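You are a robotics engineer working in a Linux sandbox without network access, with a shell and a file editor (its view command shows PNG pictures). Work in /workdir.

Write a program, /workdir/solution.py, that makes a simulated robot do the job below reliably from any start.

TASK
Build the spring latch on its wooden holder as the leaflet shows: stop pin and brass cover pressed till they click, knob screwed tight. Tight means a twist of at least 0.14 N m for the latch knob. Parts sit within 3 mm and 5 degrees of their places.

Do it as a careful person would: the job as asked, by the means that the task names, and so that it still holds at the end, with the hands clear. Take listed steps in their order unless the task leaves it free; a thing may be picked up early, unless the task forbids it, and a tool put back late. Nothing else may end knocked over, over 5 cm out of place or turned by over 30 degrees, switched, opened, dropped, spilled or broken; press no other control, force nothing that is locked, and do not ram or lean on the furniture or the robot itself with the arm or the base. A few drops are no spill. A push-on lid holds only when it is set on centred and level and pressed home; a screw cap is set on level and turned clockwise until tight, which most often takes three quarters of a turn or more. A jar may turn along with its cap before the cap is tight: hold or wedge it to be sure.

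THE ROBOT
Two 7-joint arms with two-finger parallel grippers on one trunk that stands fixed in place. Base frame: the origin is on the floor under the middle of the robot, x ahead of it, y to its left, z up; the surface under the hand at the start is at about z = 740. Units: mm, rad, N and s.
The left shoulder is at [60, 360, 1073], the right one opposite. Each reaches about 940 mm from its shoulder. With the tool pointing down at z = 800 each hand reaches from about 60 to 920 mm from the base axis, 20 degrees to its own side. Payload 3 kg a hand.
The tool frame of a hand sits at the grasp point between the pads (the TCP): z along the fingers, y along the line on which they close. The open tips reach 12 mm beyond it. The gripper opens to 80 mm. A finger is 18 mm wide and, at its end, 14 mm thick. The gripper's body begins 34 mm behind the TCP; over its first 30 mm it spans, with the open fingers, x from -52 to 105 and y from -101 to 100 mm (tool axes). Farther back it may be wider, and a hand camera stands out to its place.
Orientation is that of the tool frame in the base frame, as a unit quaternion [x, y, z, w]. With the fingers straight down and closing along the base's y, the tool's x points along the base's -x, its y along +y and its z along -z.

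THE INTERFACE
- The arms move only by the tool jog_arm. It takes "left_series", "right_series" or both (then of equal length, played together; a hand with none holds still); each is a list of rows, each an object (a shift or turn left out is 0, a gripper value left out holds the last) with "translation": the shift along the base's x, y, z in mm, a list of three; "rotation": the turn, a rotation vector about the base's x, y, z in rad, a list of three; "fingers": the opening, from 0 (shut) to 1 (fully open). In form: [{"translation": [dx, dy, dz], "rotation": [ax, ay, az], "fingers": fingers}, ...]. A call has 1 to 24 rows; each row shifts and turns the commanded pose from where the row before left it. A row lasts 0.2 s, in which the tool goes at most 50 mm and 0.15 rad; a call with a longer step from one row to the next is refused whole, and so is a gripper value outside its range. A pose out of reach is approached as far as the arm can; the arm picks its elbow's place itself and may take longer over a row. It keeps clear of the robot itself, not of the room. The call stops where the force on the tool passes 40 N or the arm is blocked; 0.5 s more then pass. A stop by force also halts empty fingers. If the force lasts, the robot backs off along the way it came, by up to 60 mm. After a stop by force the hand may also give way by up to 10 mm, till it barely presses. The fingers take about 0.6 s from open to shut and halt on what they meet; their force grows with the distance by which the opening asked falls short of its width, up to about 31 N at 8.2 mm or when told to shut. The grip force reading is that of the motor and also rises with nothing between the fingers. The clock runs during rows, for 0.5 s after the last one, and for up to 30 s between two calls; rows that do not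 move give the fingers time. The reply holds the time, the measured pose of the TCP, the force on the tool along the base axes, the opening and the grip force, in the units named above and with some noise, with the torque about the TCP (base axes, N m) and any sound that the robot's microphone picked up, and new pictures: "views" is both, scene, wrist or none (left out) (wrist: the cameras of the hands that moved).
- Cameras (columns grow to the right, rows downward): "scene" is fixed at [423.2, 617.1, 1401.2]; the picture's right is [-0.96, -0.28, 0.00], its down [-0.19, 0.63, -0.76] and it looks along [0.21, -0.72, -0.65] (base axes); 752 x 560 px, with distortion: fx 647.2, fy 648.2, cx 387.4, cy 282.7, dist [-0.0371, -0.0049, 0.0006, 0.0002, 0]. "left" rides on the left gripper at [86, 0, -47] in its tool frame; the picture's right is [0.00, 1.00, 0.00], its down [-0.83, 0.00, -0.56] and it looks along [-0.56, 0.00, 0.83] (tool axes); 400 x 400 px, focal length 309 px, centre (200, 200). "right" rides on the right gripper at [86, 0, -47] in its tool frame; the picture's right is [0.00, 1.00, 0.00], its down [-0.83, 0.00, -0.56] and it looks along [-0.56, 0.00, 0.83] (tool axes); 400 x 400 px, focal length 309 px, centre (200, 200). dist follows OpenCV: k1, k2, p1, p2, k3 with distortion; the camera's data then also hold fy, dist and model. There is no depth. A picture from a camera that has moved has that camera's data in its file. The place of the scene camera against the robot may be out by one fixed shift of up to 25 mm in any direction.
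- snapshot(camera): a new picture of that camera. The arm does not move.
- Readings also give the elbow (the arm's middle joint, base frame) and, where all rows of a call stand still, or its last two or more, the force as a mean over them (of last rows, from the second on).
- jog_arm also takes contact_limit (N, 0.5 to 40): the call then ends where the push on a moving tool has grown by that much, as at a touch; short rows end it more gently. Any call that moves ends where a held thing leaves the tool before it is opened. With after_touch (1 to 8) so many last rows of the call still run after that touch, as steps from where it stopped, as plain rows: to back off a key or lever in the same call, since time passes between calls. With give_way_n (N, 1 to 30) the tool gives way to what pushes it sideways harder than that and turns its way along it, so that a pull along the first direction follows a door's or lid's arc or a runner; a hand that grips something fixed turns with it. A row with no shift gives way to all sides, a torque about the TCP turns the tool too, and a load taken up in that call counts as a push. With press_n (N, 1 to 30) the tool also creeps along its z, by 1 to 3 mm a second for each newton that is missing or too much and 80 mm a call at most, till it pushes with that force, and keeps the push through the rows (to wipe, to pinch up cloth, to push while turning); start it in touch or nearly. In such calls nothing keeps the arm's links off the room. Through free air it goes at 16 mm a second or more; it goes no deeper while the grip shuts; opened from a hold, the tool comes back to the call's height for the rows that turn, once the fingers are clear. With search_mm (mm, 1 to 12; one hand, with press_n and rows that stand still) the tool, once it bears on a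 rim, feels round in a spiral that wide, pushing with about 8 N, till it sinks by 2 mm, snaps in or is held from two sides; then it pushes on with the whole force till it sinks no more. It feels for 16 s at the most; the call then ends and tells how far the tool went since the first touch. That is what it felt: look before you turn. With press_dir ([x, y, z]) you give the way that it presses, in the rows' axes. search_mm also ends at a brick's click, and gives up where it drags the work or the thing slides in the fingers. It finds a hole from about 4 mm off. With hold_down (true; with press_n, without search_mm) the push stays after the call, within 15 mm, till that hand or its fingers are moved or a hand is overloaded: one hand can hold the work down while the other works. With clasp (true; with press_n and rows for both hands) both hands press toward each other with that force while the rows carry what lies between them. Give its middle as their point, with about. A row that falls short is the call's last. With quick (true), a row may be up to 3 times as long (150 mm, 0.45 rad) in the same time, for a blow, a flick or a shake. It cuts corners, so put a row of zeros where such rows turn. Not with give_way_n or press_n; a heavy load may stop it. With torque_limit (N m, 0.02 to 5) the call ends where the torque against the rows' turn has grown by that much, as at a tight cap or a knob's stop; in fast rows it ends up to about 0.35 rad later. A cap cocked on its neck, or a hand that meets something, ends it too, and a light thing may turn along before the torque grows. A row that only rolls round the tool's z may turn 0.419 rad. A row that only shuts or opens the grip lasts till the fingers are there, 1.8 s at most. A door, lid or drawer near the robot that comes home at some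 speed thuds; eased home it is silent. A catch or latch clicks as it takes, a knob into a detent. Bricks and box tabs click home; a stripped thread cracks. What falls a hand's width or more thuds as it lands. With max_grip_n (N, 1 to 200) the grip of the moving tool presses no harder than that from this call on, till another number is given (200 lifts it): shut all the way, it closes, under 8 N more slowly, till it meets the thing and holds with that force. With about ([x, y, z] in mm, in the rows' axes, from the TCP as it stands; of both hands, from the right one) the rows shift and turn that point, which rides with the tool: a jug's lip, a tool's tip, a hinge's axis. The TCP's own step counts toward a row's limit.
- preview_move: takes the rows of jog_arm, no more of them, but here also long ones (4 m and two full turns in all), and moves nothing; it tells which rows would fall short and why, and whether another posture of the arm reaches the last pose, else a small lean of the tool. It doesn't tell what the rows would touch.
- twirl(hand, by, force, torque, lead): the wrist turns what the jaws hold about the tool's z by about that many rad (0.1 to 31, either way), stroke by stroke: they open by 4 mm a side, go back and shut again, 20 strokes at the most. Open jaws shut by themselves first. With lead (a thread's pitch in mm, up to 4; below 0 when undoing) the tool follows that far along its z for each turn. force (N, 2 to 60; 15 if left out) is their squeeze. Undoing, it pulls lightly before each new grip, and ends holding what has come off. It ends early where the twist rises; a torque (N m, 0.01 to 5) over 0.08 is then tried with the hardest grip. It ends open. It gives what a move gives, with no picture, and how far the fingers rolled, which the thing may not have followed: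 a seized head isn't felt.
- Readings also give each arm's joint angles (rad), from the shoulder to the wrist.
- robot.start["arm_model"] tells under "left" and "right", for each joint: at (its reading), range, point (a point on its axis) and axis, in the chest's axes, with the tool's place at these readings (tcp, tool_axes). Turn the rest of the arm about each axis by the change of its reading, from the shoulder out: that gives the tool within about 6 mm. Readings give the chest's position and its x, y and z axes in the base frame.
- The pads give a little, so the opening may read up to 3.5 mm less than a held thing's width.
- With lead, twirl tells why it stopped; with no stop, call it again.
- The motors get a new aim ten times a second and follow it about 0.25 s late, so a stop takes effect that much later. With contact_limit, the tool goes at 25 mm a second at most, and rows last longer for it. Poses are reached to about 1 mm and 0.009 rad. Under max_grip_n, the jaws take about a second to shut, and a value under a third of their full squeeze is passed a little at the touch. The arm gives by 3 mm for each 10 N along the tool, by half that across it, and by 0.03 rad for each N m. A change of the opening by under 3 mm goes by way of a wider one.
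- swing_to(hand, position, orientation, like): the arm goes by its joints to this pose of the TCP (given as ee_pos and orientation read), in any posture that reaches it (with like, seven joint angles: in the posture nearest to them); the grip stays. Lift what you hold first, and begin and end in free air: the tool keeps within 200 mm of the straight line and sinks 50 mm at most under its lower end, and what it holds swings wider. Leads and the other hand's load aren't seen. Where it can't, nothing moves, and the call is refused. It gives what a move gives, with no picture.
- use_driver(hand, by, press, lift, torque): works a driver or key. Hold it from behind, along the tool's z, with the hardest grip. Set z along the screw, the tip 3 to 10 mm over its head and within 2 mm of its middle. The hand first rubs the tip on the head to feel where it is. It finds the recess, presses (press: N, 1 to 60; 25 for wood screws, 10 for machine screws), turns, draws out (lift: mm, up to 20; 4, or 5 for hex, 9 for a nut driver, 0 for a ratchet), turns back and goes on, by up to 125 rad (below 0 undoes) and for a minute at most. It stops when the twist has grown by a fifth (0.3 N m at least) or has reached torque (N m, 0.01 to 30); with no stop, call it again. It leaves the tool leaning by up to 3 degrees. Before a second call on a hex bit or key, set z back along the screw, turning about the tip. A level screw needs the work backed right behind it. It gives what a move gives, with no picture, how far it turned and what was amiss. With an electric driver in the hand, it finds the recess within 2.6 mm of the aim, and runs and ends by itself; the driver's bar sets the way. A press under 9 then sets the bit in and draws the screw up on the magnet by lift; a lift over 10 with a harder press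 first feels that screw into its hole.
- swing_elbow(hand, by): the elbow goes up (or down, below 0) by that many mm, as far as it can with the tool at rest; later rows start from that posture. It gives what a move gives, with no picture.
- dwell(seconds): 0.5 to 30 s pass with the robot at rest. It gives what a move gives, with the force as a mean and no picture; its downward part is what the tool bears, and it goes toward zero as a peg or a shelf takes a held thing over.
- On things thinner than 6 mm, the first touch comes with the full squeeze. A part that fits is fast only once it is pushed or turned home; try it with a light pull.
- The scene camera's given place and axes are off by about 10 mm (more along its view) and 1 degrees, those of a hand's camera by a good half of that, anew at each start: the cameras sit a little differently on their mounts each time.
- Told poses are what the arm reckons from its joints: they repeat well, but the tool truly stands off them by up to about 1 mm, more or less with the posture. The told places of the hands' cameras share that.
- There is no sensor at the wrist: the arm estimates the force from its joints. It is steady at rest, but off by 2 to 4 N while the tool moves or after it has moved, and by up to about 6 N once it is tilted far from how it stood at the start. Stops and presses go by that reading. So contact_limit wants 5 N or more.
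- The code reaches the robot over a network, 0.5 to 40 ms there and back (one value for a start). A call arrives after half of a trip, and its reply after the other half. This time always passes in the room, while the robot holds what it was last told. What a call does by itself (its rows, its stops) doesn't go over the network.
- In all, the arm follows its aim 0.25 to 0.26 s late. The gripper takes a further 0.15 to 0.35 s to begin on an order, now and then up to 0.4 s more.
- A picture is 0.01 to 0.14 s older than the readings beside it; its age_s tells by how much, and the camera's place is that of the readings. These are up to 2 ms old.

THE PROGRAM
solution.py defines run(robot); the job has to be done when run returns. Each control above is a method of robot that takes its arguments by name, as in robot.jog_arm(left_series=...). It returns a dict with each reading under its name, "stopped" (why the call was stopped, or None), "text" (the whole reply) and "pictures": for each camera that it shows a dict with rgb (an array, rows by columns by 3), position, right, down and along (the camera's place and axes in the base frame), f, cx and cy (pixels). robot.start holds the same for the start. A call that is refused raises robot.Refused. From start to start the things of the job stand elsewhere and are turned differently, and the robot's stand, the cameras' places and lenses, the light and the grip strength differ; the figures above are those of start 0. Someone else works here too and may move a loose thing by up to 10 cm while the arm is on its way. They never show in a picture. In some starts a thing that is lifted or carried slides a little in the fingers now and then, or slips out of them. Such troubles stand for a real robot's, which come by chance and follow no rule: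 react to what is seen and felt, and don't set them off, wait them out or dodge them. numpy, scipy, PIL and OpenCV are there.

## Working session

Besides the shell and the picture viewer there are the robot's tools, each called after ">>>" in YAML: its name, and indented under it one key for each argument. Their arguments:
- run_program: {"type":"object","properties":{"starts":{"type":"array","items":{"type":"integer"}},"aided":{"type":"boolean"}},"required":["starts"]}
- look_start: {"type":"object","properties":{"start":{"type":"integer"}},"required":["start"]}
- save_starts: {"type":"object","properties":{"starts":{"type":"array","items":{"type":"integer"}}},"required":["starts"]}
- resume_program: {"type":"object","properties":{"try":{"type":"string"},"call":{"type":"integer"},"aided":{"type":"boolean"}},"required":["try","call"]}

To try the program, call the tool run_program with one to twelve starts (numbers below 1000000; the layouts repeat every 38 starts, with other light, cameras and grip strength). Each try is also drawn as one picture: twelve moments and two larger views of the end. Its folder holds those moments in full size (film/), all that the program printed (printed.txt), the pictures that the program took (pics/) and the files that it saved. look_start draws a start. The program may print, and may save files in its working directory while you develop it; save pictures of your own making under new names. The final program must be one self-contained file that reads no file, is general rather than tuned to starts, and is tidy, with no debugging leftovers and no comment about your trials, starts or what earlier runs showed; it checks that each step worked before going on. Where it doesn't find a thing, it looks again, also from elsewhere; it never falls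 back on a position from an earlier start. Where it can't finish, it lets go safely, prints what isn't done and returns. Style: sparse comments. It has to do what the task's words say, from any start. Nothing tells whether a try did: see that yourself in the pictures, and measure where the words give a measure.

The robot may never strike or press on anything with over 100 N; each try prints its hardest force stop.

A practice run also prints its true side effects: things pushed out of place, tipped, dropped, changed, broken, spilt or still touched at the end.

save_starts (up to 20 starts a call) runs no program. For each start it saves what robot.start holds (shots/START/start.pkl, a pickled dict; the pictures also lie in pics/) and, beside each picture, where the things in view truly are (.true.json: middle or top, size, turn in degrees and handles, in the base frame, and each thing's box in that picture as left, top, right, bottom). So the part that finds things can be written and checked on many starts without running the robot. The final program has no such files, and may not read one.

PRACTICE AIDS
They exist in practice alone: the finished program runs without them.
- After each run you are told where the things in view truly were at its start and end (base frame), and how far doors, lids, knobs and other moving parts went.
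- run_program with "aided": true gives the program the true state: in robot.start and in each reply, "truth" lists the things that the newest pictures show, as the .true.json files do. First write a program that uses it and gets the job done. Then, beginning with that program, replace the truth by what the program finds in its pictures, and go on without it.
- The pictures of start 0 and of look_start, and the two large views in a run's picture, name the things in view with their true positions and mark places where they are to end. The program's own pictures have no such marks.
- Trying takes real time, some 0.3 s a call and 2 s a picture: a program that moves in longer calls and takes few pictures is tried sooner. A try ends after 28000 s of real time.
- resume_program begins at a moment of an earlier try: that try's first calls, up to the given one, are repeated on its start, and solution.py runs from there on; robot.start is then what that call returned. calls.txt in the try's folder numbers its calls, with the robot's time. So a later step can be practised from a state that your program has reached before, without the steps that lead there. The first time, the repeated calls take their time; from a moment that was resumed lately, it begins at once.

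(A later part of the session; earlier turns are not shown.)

View /workdir/dev/v.png

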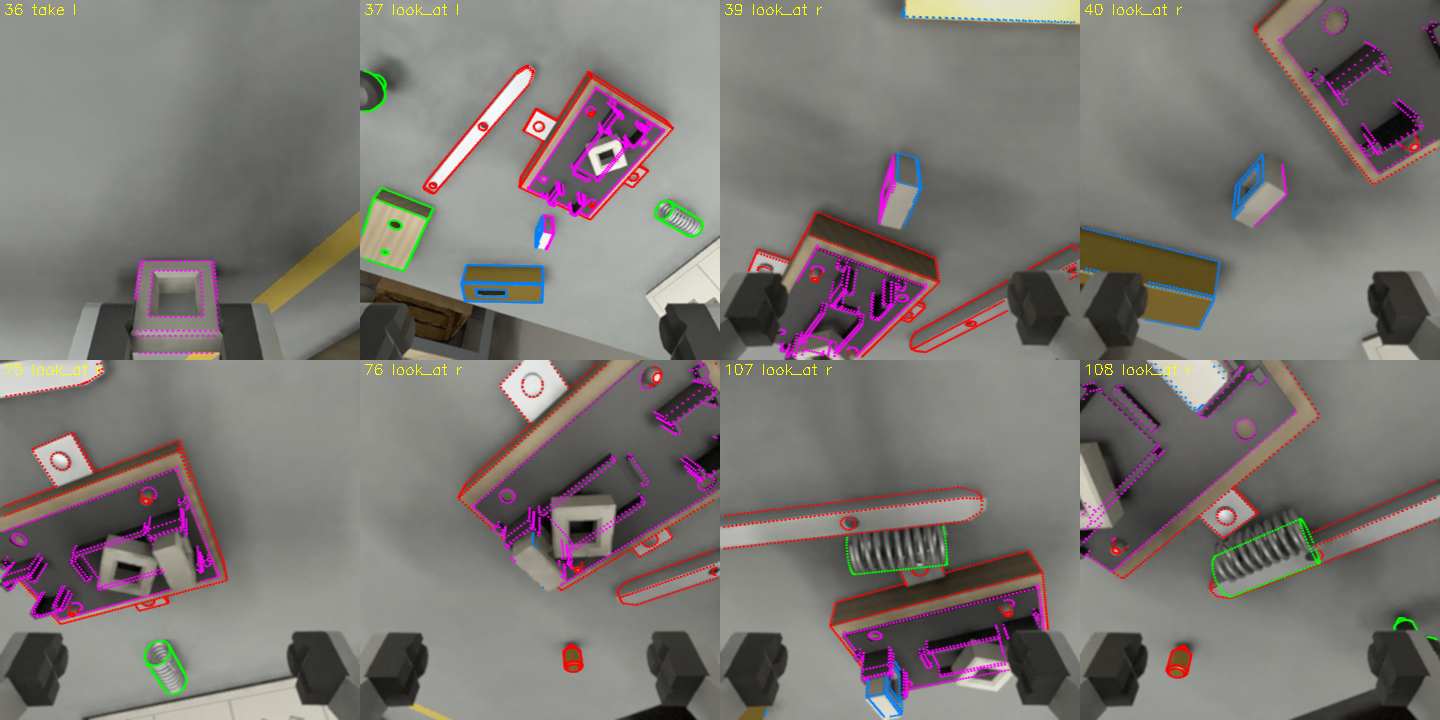

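```bash
cd /workdir && wc -l src/*.py && cat src/a_geom.py src/b_parts.py
```

```text
  176 src/a_geom.py
  159 src/b_parts.py
  458 src/c_vision.py
  182 src/d_arm.py
  184 src/e_plan.py
  175 src/f_job.py
  493 src/g_job.py
 1827 total
import copy
import itertools
from collections import namedtuple
from contextlib import suppress
from functools import cached_property, lru_cache

import cv2
import numpy as np
from scipy.spatial.transform import Rotation

TABLE = 740.0
MIDDLE = (560, 0)
inv = np.linalg.inv
norm = np.linalg.norm


# ---------------------------------------------------------------- geometry

def move(x=0.0, y=0.0, z=0.0):
    T = np.eye(4)
    T[:3, 3] = x, y, z
    return T


def turn(x=0.0, y=0.0, z=0.0):
    """Turn by a rotation vector given in degrees."""
    T = np.eye(4)
    T[:3, :3] = cv2.Rodrigues(np.radians([x, y, z]))[0]
    return T


def nudge(d):
    return move(*d[:3]) @ turn(*d[3:6])


def about(point, T):
    return move(*point) @ T @ move(*-np.asarray(point, float))


def apply(T, P):
    return np.asarray(P, float) @ T[:3, :3].T + T[:3, 3]


def rotvec(T):
    return np.degrees(Rotation.from_matrix(T[:3, :3]).as_rotvec())


def yaw_of(T):
    return np.degrees(np.arctan2(T[1, 0], T[0, 0]))


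def wrap(angle):
    return (angle + 180) % 360 - 180


def unit(v):
    return v / (norm(v, axis=-1, keepdims=True) + 1e-12)


def lowest(shape, T):
    return (shape.corners @ T[..., 2, :3, None])[..., 0].min(-1) + T[..., 2, 3]


def mirrored(solids, xs=(1, -1), ys=(1, -1)):
    return [np.array(s) * (x, y, 1) for s in solids for x in xs for y in ys]


def box(x0, x1, y0, y1, z0, z1):
    return np.array([[(x0, y0, z), (x1, y0, z), (x1, y1, z), (x0, y1, z)] for z in (z0, z1)], float)


def level(x0, x1, y0, y1, z):
    return box(x0, x1, y0, y1, z, z)[0]


def square(x, y, z, mid=0.0):
    """A rectangle across the x axis, with half sides y and z, centred at height mid."""
    return np.array([(x, -y, mid - z), (x, y, mid - z), (x, y, mid + z), (x, -y, mid + z)], float)


def circle(r, z, x=0.0, y=0.0, n=24):
    a = np.arange(n) * 2 * np.pi / n
    return np.c_[x + r * np.cos(a), y + r * np.sin(a), np.full(n, float(z))]


def lathe(profile, x=0.0, y=0.0, n=24):
    return np.array([circle(r, z, x, y, n) for r, z in profile])


class Shape:
    """Convex solids, each a stack of rings, and marks: (ring, outward normal) drawn on a face."""

    def __init__(self, solids, marks=(), step=2.0, creases=True):
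        self.solids = [np.array(s, float) for s in solids]
        edges, planes, self.first = [], [], []
        for rings in self.solids:
            mid = rings.mean((0, 1))
            ahead = np.roll(rings, -1, 1)
            side = unit(np.cross(ahead[1:] - rings[:-1], rings[1:] - ahead[:-1]))
            side *= np.sign((side * (rings[1:] + ahead[:-1] - 2 * mid)).sum(-1, keepdims=True))
            caps = [unit(np.cross(r - r.mean(0), a - r.mean(0)).sum(0)) for r, a in zip(rings[[0, -1]], ahead[[0, -1]])]
            caps = [c * np.sign(c @ (r[0] - mid)) for c, r in zip(caps, rings[[0, -1]])]
            n = rings.shape[1]
            faces = np.concatenate([np.tile(caps[0], (1, n, 1)), side, np.tile(caps[1], (1, n, 1))])
            edges.append(np.stack([rings, ahead, faces[:-1], faces[1:]], 2).reshape(-1, 4, 3))
            edges.append(np.stack([rings[:-1], rings[1:], side, np.roll(side, 1, 1)], 2).reshape(-1, 4, 3))
            normals = np.vstack([side.reshape(-1, 3), caps])
            self.first.append(len(planes))
            planes.extend(np.c_[normals, -(rings.reshape(-1, 3) @ normals.T).max(0)])
        self.planes = np.array(planes)
        edges = np.concatenate(edges)
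        sharp = ((edges[:, 2] * edges[:, 3]).sum(1) < 0.9) & creases
        for ring, normal in marks:
            ring = np.array(ring, float)
            normal = np.tile(normal, (len(ring), 1))
            edges = np.concatenate([edges, np.stack([ring, np.roll(ring, -1, 0), normal, normal], 1)])
        is_mark = np.arange(len(edges)) >= len(sharp)
        sharp = np.r_[sharp, np.ones(len(edges) - len(sharp), bool)]
        length = norm(edges[:, 1] - edges[:, 0], axis=1)
        count = np.maximum(1, np.round(length / step)).astype(int)
        index = np.repeat(np.arange(len(edges)), count)
        part = np.concatenate([(np.arange(c) + 0.5) / c for c in count])
        a, b, self.n1, self.n2 = edges[index].transpose(1, 0, 2)
        self.points, self.tangents = a + (b - a) * part[:, None], unit(b - a)
        self.sharp, self.is_mark, self.length = sharp[index], is_mark[index], (length / count)[index]
        self.corners = np.vstack([s.reshape(-1, 3) for s in self.solids])
        self.centre = (self.corners.min(0) + self.corners.max(0)) / 2
        self.radius = norm(self.corners - self.centre, axis=1).max()

    def hides(self, P, eye, grow=-0.05):
        """Which of the points P are hidden from eye by this shape (all in its own frame)."""
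        at = P @ self.planes[:, :3].T + self.planes[:, 3] - grow
        rate = (eye - P) @ self.planes[:, :3].T
        t = -at / np.where(np.abs(rate) < 1e-9, 1e-9, rate)
        enter = np.maximum.reduceat(np.where(rate <= -1e-9, t, 0), self.first, 1)
        leave = np.minimum.reduceat(np.where(rate > -1e-9, t, 1), self.first, 1)
        return (np.maximum(enter, 0) < np.minimum(leave, 1)).any(1)

    def distance(self, P):
        """A lower bound of the distance from the points P to the shape; below 0 inside."""
        return np.maximum.reduceat(P @ self.planes[:, :3].T + self.planes[:, 3], self.first, 1).min(1)

    def seen(self, eye):
        """The edge points that show from eye, and which of them lie on an outline."""
        ray = unit(eye - self.points)
        f1, f2 = (ray * self.n1).sum(1), (ray * self.n2).sum(1)
        outline = (f1 > 0) != (f2 > 0)
        index = np.flatnonzero(outline | (self.sharp & (np.minimum(f1, f2) > 0.1)))
        lifted = self.points[index] + 0.15 * unit(self.n1[index] + self.n2[index])
        index = index[~self.hides(lifted, eye)]
        return index, outline[index]

    @lru_cache(maxsize=None)
    def template(self, azimuth, elevation):
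        """Points on edges, their tangents, points inside and points just outside, seen from that direction."""
        ray = apply(turn(z=azimuth) @ turn(y=-elevation), (1, 0, 0))
        eye = self.centre + 300 * ray
        index, outline = self.seen(eye)
        out = self.n1[index] + self.n2[index]
        out = unit(out - np.outer(out @ ray, ray))
        weight = self.length[index] * norm(np.cross(self.tangents[index], ray), axis=1) * np.where(outline, 1, 0.5)

        def spread(points, weights, n):
            total = np.cumsum(weights + 1e-9)
            return points[np.searchsorted(total, (np.arange(n) + 0.5) / n * total[-1])]

        def covered(points):
            return self.hides(2 * points - eye, eye)

        points = self.points[index]
        inside = points + (self.centre - points) * (np.arange(len(index)) % 4 / 5)[:, None] - 2 * out
        outside = points + 4.5 * out
        chosen = spread(index, weight, 60)
        return np.vstack([self.points[chosen], self.points[chosen] + self.tangents[chosen],
                          spread(inside, weight * covered(inside), 30),
                          spread(outside, weight * ~covered(outside), 30)]).astype(np.float32)


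# ---------------------------------------------------------------- the things

UP = (0, 0, 1)
DOWN = turn(y=180)
ALONG_X = turn(y=90)
ACROSS = turn(z=90)
FLIP = turn(z=180)


class Kind:
    """A sort of thing: its shape, what it is made of, its turns onto itself, the ways it can lie, its axis if round."""

    def __init__(self, name, shape, material, twins=(np.eye(4),), rests=(), axis=None):
        self.name, self.shape, self.material, self.axis = name, shape, material, axis
        self.twins = [turn(**{axis: a}) @ T for a in range(0, 360, 15) for T in twins] if axis else list(twins)
        self.rests, self.grips, self.pinches = [self.resting(R) for R in (np.eye(4), *rests)], [], []
        self.screen = shape

    def resting(self, R):
        corners = apply(R, self.shape.corners)
        return move(*-apply(R, self.shape.centre)[:2], -corners[:, 2].min()) @ R

    def yaws(self, rest, step):
        period = next((a for a in (15, 90, 180) if self.alike(rest, turn(z=a) @ rest)), 360)
        return np.arange(0, period, step)

    def tip(self, pose):
        """The least turn (degrees) that makes the thing lie in one of its ways."""
        ups = np.array([pose[:3, :3] @ (rest @ twin)[2, :3] for rest in self.rests for twin in self.twins])
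        up = ups[ups[:, 2].argmax()]
        return unit(np.cross(up, UP)) * np.degrees(np.arccos(min(up[2], 1)))

    def askew(self, pose):
        return self.axis != "z" and norm(self.tip(pose)) > 2

    def alike(self, a, b, degrees=1.0):
        return any(norm(rotvec(inv(a @ twin) @ b)) < degrees for twin in self.twins)

    def hold(self, spot, width, leans, turned=np.eye(4), cost=0.0, depths=(0, 4, 7.5), edges=(0, 4.5, -4.5), lifts=True):
        """Adds grips (cost, tool in the thing's frame, width) on a spot: from above, closing along y, or turned from that."""
        sides = (0,) if self.alike(np.eye(4), FLIP) else (0, 180)
        for side, lean, depth, edge in itertools.product(sides, leans, depths, edges):
            tool = move(*spot) @ turned @ turn(z=side) @ DOWN @ turn(y=lean) @ move(edge, 0, -depth)
            (self.grips if lifts else self.pinches).append((cost + 0.1 * depth + 0.1 * abs(edge), tool, width))


def both(*angles):
    return angles + tuple(-a for a in angles)


def post_rings():
    return [level(33.7, 50.3, 13.5, y, z) for y, z in ((16.4, 3), (16.4, 15.1), (14.5, 18.8))]


HOLDER = Kind("wooden holder", Shape(
    [box(-59.6, 59.6, -41.9, 41.9, 0, 18.2)]
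    + [lathe([(3, 18.2), (3, 23), (1.5, 27.3)], s * 38, s * 28, 16) for s in (1, -1)]
    + mirrored([box(-11.5, 11.5, 41.9, 63.6, 0, 3), lathe([(4.5, 3), (4.5, 5.9)], 0, 54.2, 16)], xs=(1,))), "wood",
    [np.eye(4), FLIP])
PLATE = Kind("plate", Shape(
    [box(-55, 55, -35, 35, 0, 3), box(-29.7, 11, -11.9, 11.9, 3, 4.7), box(14.7, 17.3, -7.9, 7.9, 3, 7.5)]
    + mirrored([box(-29.7, 11, 11.9, 14.1, 3, 10.8)], xs=(1,))
    + mirrored([post_rings(), box(33.7, 35.55, 9.1, 13.5, 3, 18.8), box(48.5, 50.3, 9.1, 13.5, 3, 18.8),
                box(50.8, 53.9, 16.5, 20.9, 3, 7.9)]),
    [(circle(3.65, 3, x, y, 16), UP) for x in (38, -38) for y in (28, -28)]), "dark")
GUIDE = Kind("guide", Shape(
    [[square(-6, 12.1, 12.1), square(-5, 13, 13), square(5, 13, 13), square(6, 12.1, 12.1)]],
    [(square(s * 6, 8.1, 8.1), (s, 0, 0)) for s in (1, -1)], step=1.5), "nylon",
    [turn(x=a) @ F for a in (0, 90, 180, 270) for F in (np.eye(4), FLIP)], [ALONG_X])
SPRING = Kind("spring", Shape([apply(ALONG_X, lathe([(11, -23), (11, 23)]))], step=1.5), "coils",
              [np.eye(4), FLIP], [ALONG_X], "x")
BAR = Kind("bar", Shape(
    [[square(-80, 3.2, 3.2), square(-75.4, 6, 6), square(71.7, 6, 6), square(80, 3.2, 3.2)]],
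    [(circle(r, 6 * s, x, 0, 16), (0, 0, s)) for x, r in ((-67.9, 3.2), (17.4, 3.45)) for s in (1, -1)]), "steel",
    [np.eye(4), turn(x=180)], [turn(x=90)])
PIN = Kind("stop pin", Shape([lathe([(6.9, 6.2), (6.9, 18.4), (5.4, 20)]), lathe([(1.7, 0), (2.55, 1.5), (2.55, 6.2)], n=16)],
                             step=1), "brass", rests=[ALONG_X, turn(y=180)], axis="z")
COVER = Kind("cover", Shape(
    [box(-50, 50, -18.8, 18.8, 26, 28)] + mirrored([box(-50, 50, 16.8, 18.8, 0, 26)], xs=(1,)),
    [(level(-4.2, 33.8, -7.2, 7.2, 27 + s), (0, 0, s)) for s in (1, -1)]), "brass",
    rests=[ALONG_X, turn(y=-90), turn(x=90), turn(x=-90), turn(x=180)])
KNOB = Kind("knob", Shape([lathe([(5.9, 20.1), (13.8, 24.3), (13.8, 34.6), (9, 38.6), (0.5, 40)], n=32),
                           lathe([(5.9, 5.9), (5.9, 20.1)]), lathe([(0.5, 0), (2.7, 1.8), (2.7, 5.9)], n=16)],
                          step=1, creases=False), "dark", rests=[turn(y=66), ALONG_X, turn(y=178)], axis="z")
BOARD = Kind("knob board", Shape([box(-50, 50, -28, 28, 0, 18)],
                                 [(circle(6.7, 18, -24.2), UP), (circle(3.45, 18, 26.1), UP)]), "wood")
LEAFLET = Kind("leaflet", Shape([[level(-210, 210, 0, 3, 0), level(-210, 210, 135, 138, 265)]], step=6), "paper")
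NEIGHBOUR = Shape([box(330, 780, 45, 300, 0, 44), [level(770, 1000, 105, 300, 0), level(900, 1000, 105, 300, 265)]], step=10)
WORK_ROOM = Shape([box(-100, 100, -75, 75, 0, 60), box(0, 235, -35, 35, 0, 60)], step=10)
LEFT_SIDE = Shape([[level(-400, 15, -300, 300, 60), level(-400, 75, -300, 300, 400)]], step=30)
RIGHT_SIDE = Shape([box(0, 400, -300, 300, 60, 400)], step=30)
TUMBLERS = (PIN, KNOB)
PUT_TILTS = {GUIDE: (0, 14, 90), PIN: (0, 90, 105, 118), KNOB: (0, 66, 90, 105, 118)}
SOCKET = move(26.1, 0, 12.1)
STANDS = {KNOB: [SOCKET], PIN: [move(0, y, 18) for y in (0, 14, -14)],
          BAR: [move(-25, y, 24) @ turn(x=90) @ T for y in (31, -31) for T in (np.eye(4), FLIP)]}
BAR_PLACE, PIN_PLACE, KNOB_PLACE = move(5.2, 0, 16), move(-67.9, 0, -0.2), move(17.4, 0, 0.1)
COVER.screen = Shape([box(-50, -4.2, -18.8, 18.8, 26, 28), box(33.8, 50, -18.8, 18.8, 26, 28)]
                     + mirrored([box(-50, 50, 7.2, 18.8, 26, 28), COVER.shape.solids[1]], xs=(1,)))

LEANS = (0,) + both(12, 22, 32)
STEEP = LEANS + both(40, 45, 51, 90)
ANY = STEEP + both(66, 78, 105, 120, 135, 143, 150, 165) + (180,)
SKEWS = [turn(x=x) @ turn(z=z) for x in (0, 8, -8, 16, -16) for z in (0, 90) + both(15, 30, 50, 70)]
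PLATE.hold((-2, 0, 8.3), 28.3, LEANS, depths=(7.5, 9))
for x in (42, -42):
    PLATE.hold((x, 0, 11), 32.6, LEANS, cost=4, depths=(4, 7.5))
    for y in (13, -13):
        PLATE.hold((x, y, 16), 16.6, LEANS, turned=ACROSS, cost=2, depths=(7.5,), lifts=False)
for z, cost in ((8.5, 0), (11, 1.5), (13, 3)):
    GUIDE.hold((0, 0, z), 25.5, STEEP, cost=cost, depths=(7.5,))
    GUIDE.hold((0, 0, z), 11.7, STEEP, turned=ACROSS, cost=cost + 0.6, depths=(7.5,))
GUIDE.hold((0, 0, 0), 25.5, both(12, 22, 32, 40, 45), cost=4, depths=(10.5, 13.5), edges=(0, 3, -3))
SPRING.hold((0, 0, 0), 21.6, STEEP, depths=(8.5,))
for x in (12, -12):
    SPRING.hold((x, 0, 0), 21.6, LEANS, cost=2, depths=(8.5,))
SPRING.hold((0, 0, 0), 45.5, STEEP, turned=ACROSS, cost=3, depths=(4, 7.5))
BAR.hold((0, 0, 0), 11.8, LEANS, cost=1, depths=(7.5, 9))
for x in (0, 25, -25):
    BAR.hold((x, 0, 0), 11.8, LEANS, turned=turn(x=90), cost=abs(x) / 20, depths=(7.5,), edges=(0,))
for x, cost in ((60, 0), (30, 1.5), (-30, 1.5), (-60, 2)):
    BAR.hold((x, 0, 0), 11.8, (0,) + (both(12, 22) if abs(x) < 60 else both(12)), cost=cost, depths=(6.5, 7.5), edges=(0,))
    BAR.hold((x, 0, 0), 11.8, LEANS, cost=cost, depths=(7.5, 9), lifts=False)
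for x in (0, 18, -18, 36, -36):
    COVER.hold((x, 0, 20), 37.5, LEANS, cost=abs(x) / 18)
    COVER.hold((x, 0, 8), 37.5, LEANS, turned=DOWN, cost=abs(x) / 18, depths=(4,))
    for s in (1, -1):
        COVER.hold((x, 13 * s, 14), 28, LEANS, turned=turn(x=-90 * s), cost=abs(x) / 18, depths=(4,))
for s in (1, -1):
    end = {"leans": (0,) + both(45, 52), "turned": turn(y=90 * s), "cost": 3, "depths": (4, 7.5), "edges": (0,)}
    COVER.hold((36 * s, 0, 14), 37.5, **end)
    for y in (11, -11):
        COVER.hold((36 * s, y, 14), 28, **dict(end, turned=end["turned"] @ ACROSS))
PIN.hold((0, 0, 13), 13.5, ANY)
PIN.hold((0, 0, 13.5), 13.5, LEANS[1:] + both(40, 43, 46, 90, 134, 140), cost=0.5, depths=(9,))
KNOB.hold((0, 0, 29.3), 27.6, ANY)


@lru_cache(maxsize=None)
def hand(width):
    """The room that the gripper takes up, in the tool frame."""
    w = width / 2
    finger = [box(-8.8, 8.8, w, w + 14.3, -6, 12.3),
              [level(-9, 9, w + a, w + b, z) for a, b, z in ((8, 15, -6), (12, 27, -21), (12, 27, -36))]]
    return Shape(mirrored(finger, xs=(1,)) + [box(-33, 33, -101, 101, -110, -35), box(-53, 0, -50, 50, -200, -43),
                                               box(0, 99, -45, 45, -120, -48), box(0, 53, -50, 50, -200, -120)], step=4)


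@lru_cache(maxsize=None)
def fingers(width):
    """Both fingers in the tool frame."""
    def finger(near, far):
        return [level(-x, x, width / 2 + a, width / 2 + b, z) for x, a, b, z in zip((6.1, 8.8, 8.8), near, far, (11.7, 9, -5.7))]

    pad, back = finger((0, 0, 0), (9.3, 9.1, 8.1)), finger((9.3, 9.1, 8.1), (13.6, 13.8, 14.6))
    shank = [back[-1]] + [level(-8.8, 8.8, width / 2 + 15, width / 2 + 26, z) for z in (-20.8, -36)]
    return Shape(mirrored([pad, back, shank[:2], shank[1:]], xs=(1,)), step=1.5)
```

```bash
cd /workdir && cat src/f_job.py
```

```text
# ---------------------------------------------------------------- knowing the table

SURVEY = ((450, 300, -100, 50), (450, 100, -300, 50), (690, 100, -300, 80), (690, 300, -100, 80))
KIT = (BOARD, PLATE, COVER, BAR, KNOB, GUIDE, GUIDE, PIN, SPRING)


class Bench:
    """The two arms and what they have seen."""

    def __init__(self, robot):
        self.robot, self.readings = robot, dict(robot.start)
        self.arms = [Arm(robot, side, self.readings) for side in ("left", "right")]
        self.table = Table()
        self.holder, self.kit = Thing(HOLDER), [Thing(kind) for kind in KIT]
        self.table.things = [self.holder] + self.kit
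        self.tape = self.leaflet = None

    def others(self, thing):
        return [(t.kind.screen, t.pose) for t in self.table.things if t is not thing and t.sure]

    def make_way(self, arm):
        other = self.arms[arm is self.arms[0]]
        if not other.anchored:
            self.park(other)

    def go(self, arm, pose):
        self.make_way(arm)
        self.travel(arm, pose)

    def travel(self, arm, pose):
        route = self.table.route(arm, arm.pose, pose, arm.load, arm.in_hand)
        if not route:
            raise Setback("the leaflet is in the way")
        arm.follow(route)

    def park(self, arm):
        home = move(430, 360 * arm.sign, 1000) @ DOWN
        if norm(arm.pose[:3, 3] - home[:3, 3]) > 10:
            self.travel(arm, home)

    def survey(self, shift=(0, 0, 0)):
        views = []
        for x, *ys, width in SURVEY:
            goals = [move(*shift) @ move(x, y, 975) @ DOWN for y in ys]
            n = max(len(divide([arm.pose, goal], 45, 8)) for arm, goal in zip(self.arms, goals))
            series = {arm.side + "_series": [dict(row, fingers=width / 80) for row in rows_between(steps(arm.pose, goal, n))]
                      + [STILL] * 2 for arm, goal in zip(self.arms, goals)}
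            reply = self.robot.jog_arm(**series, views="wrist")
            self.readings.update(reply)
            views += [arm.view(reply["pictures"][arm.side]) for arm in self.arms]
        return views

    def get_bearings(self):
        """Finds how the cameras sit, the holder, the bounds of the work place and the parts."""
        views = []
        for shift in ((0, 0, 0), (-30, 40, -20), (-20, -50, 10)):
            views += self.survey(shift)
            own = [[v for v in views if v.camera is arm.camera] for arm in self.arms]
            quality = [find_mount(arm.camera, seen) for arm, seen in zip(self.arms, own)]
            for arm, seen in zip(self.arms, own):
                find_grey(arm.camera, seen)
            self.tape = find_tape(views)
            found = look_for(HOLDER, views, lambda P: np.where((P[:, 0] > 400) & (P[:, 1] < self.tape - 50), TABLE, np.nan))
            if min(quality) > 0.35 and found and found[0][0] > 0.55:
                break
        else:
            raise Stuck("the holder wasn't found")
        pose = found[0][1]
        self.holder.pose, self.holder.sure, self.holder.placed = pose if yaw_of(pose) < 0 else pose @ FLIP, True, True
        self.leaflet = find_leaflet(views, self.tape) @ move(y=-5)
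        self.table.walls = [(LEAFLET.shape, self.leaflet), (NEIGHBOUR, move(y=self.tape, z=TABLE))]
        for arm, seen in zip(self.arms, own):
            self.tune(arm, seen)
        self.take_stock(views)
        P = np.vstack([apply(t.pose, t.shape.corners)[:, :2] for t in self.table.things if t.sure])
        self.table.bounds = P.min(0), np.array([P[:, 0].max(), self.tape - 25])

    def tune(self, arm, views):
        """Refines a camera's mount by close looks at the holder."""
        def refine():
            sights = [v for v in views if v.shows(apply(self.holder.pose, HOLDER.shape.corners)).mean() > 0.5]
            self.holder.pose = calibrate(arm.camera, views, sights, self.holder.pose)

        refine()
        for k in range(3):
            views.append(self.look_at(self.holder.centre, 85, [arm], views[len(views) - k:]))
        refine()

    def look_at(self, point, height, arms=None, unlike=()):
        """A view of the point from whichever side a hand gets to best, other than those of the given views."""
        spot = move(*point[:2], max(TABLE, point[2] - 14))
        options = [(arm.strain(tool) + abs(back) / 15 + norm(tool[:3, 3] - arm.pose[:3, 3]) / 600, arm, tool)
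                   for arm, yaw in itertools.product(arms or self.arms, range(0, 360, 20))
                   for back, lean in ((0, 0), (30, 0), (60, 0), (100, 0), (0, 15), (0, 30), (0, 42), (-30, 42))
                   for tool in [spot @ turn(z=yaw) @ turn(y=lean) @ move(54 - 0.68 * height - back, 0, height) @ DOWN]]
        for cost, arm, tool in sorted(options, key=lambda o: o[0] + sum(max(0, o[2][:3, 0] @ v.tool[:3, 0] - 0.4) * 6 for v in unlike)):
            if np.isfinite(cost) and self.table.room(arm, tool, 80) > 8 and self.table.route(arm, arm.pose, tool):
                self.go(arm, tool)
                if arm.width < 75:
                    arm.open(80)
                return arm.look()
        raise Setback("no hand gets near enough to look")

    def ground(self, P):
        """The floor's height at points within the work place, NaN at others."""
        x, y, _ = apply(inv(self.leaflet), P).T
        inside = (P[:, 0] > 330) & (P[:, 0] < 980) & (P[:, 1] < self.tape + 30) & ((y < 15) | (abs(x) > 210))
        return np.where(inside, self.table.floor(P), np.nan)

    def take_stock(self, views):
        """Looks in the views for the things whose places aren't known."""
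        for kind in dict.fromkeys(t.kind for t in self.kit if not t.sure):
            for sure, pose in look_for(kind, views, self.ground, 3):
                wanted = [t for t in self.kit if t.kind is kind and not t.sure]
                on_tape = kind.material != "dark" and abs(apply(pose, kind.shape.centre)[1] - self.tape) < 15
                if wanted and sure > (0.7 if on_tape else 0.55) and self.ground(pose[None, :3, 3])[0] > 0 and all(
                        gap(kind.shape, pose, *other) > -2 for other in self.others(None)):
                    wanted[0].pose, wanted[0].sure, wanted[0].known = pose, True, False

    def doubt(self, views):
        """Marks the loose things that the views don't show where they were."""
        for thing in self.table.loose(*(arm.load for arm in self.arms)):
            others = self.others(thing)
            rates = [certainty(thing.kind, fit(thing.shape, thing.pose, [v], (2, 2, 0.5, 0.3, 0.3, 2), (4, 3, 2), others), [v], others)
                     for v in views if thing.sure and v.shows(apply(thing.pose, thing.shape.corners)).all()]
            if rates and max(rates) < 0.36:
                thing.sure = False

    def inspect(self, thing, guess):
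        """Makes out from two or three sides how the thing lies near the guess."""
        views, others, thing.sure, thing.known = [], self.others(thing), False, False
        solid = [(t.shape, t.pose) for t in self.table.things if t is not thing and t.sure and t.kind is not BOARD]
        for count in (2, 3):
            while len(views) < count:
                views.append(self.look_at(apply(guess, thing.shape.centre), 75 if thing.shape.radius < 30 else 110, unlike=views))
            for sure, pose in resolve(thing.kind, guess, self.table.floor, views, others):
                apart = min(gap(thing.shape, pose, *other) for other in solid)
                height = lowest(thing.shape, pose) - self.table.floor(apply(pose, [thing.shape.centre]))[0]
                if apart > -3 and min(apart, height) < 3:
                    break
            else:
                return
            if sure < 0.42:
                return
            if sure > (0.7 if count == 2 else 0.55) and (count == 3 or apart > 5):
                thing.pose, thing.sure, thing.known = pose, True, True
                return
            guess = pose

    def search(self, thing):
        """Looks for a thing round where it was last, then over the whole table; tells whether it is found."""
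        kind, tried = thing.kind, []
        for shift in (None, None, (0, 0, 0), (-30, 60, -60), (-40, -60, -60)):
            last = [] if thing.pose is None else [thing.pose]
            if shift:
                for arm in self.arms:
                    self.park(arm)
                views = self.survey(shift)
            else:
                views = [self.look_at(thing.centre, 200, unlike=views if tried else ()) for _ in last]
            self.doubt(views)
            self.take_stock(views)
            leads = [thing.pose] if thing.sure else [pose for _, pose in look_for(kind, views, self.ground, 4, 0.2)]
            alike = [t for t in self.kit if t is not thing and t.sure and t.kind.material == kind.material and t.kind is not PLATE]
            for lead in [pose for pose in leads if all(gap(kind.shape, pose, t.shape, t.pose) > -2 for t in alike)][:2] + last:
                centre = apply(lead, kind.shape.centre)
                if thing.sure or all(norm(centre - spot) > 15 for spot in tried):
                    tried.append(centre)
                    with suppress(Setback):
                        self.inspect(thing, lead)
                    if thing.sure:
                        return True
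        return False
```

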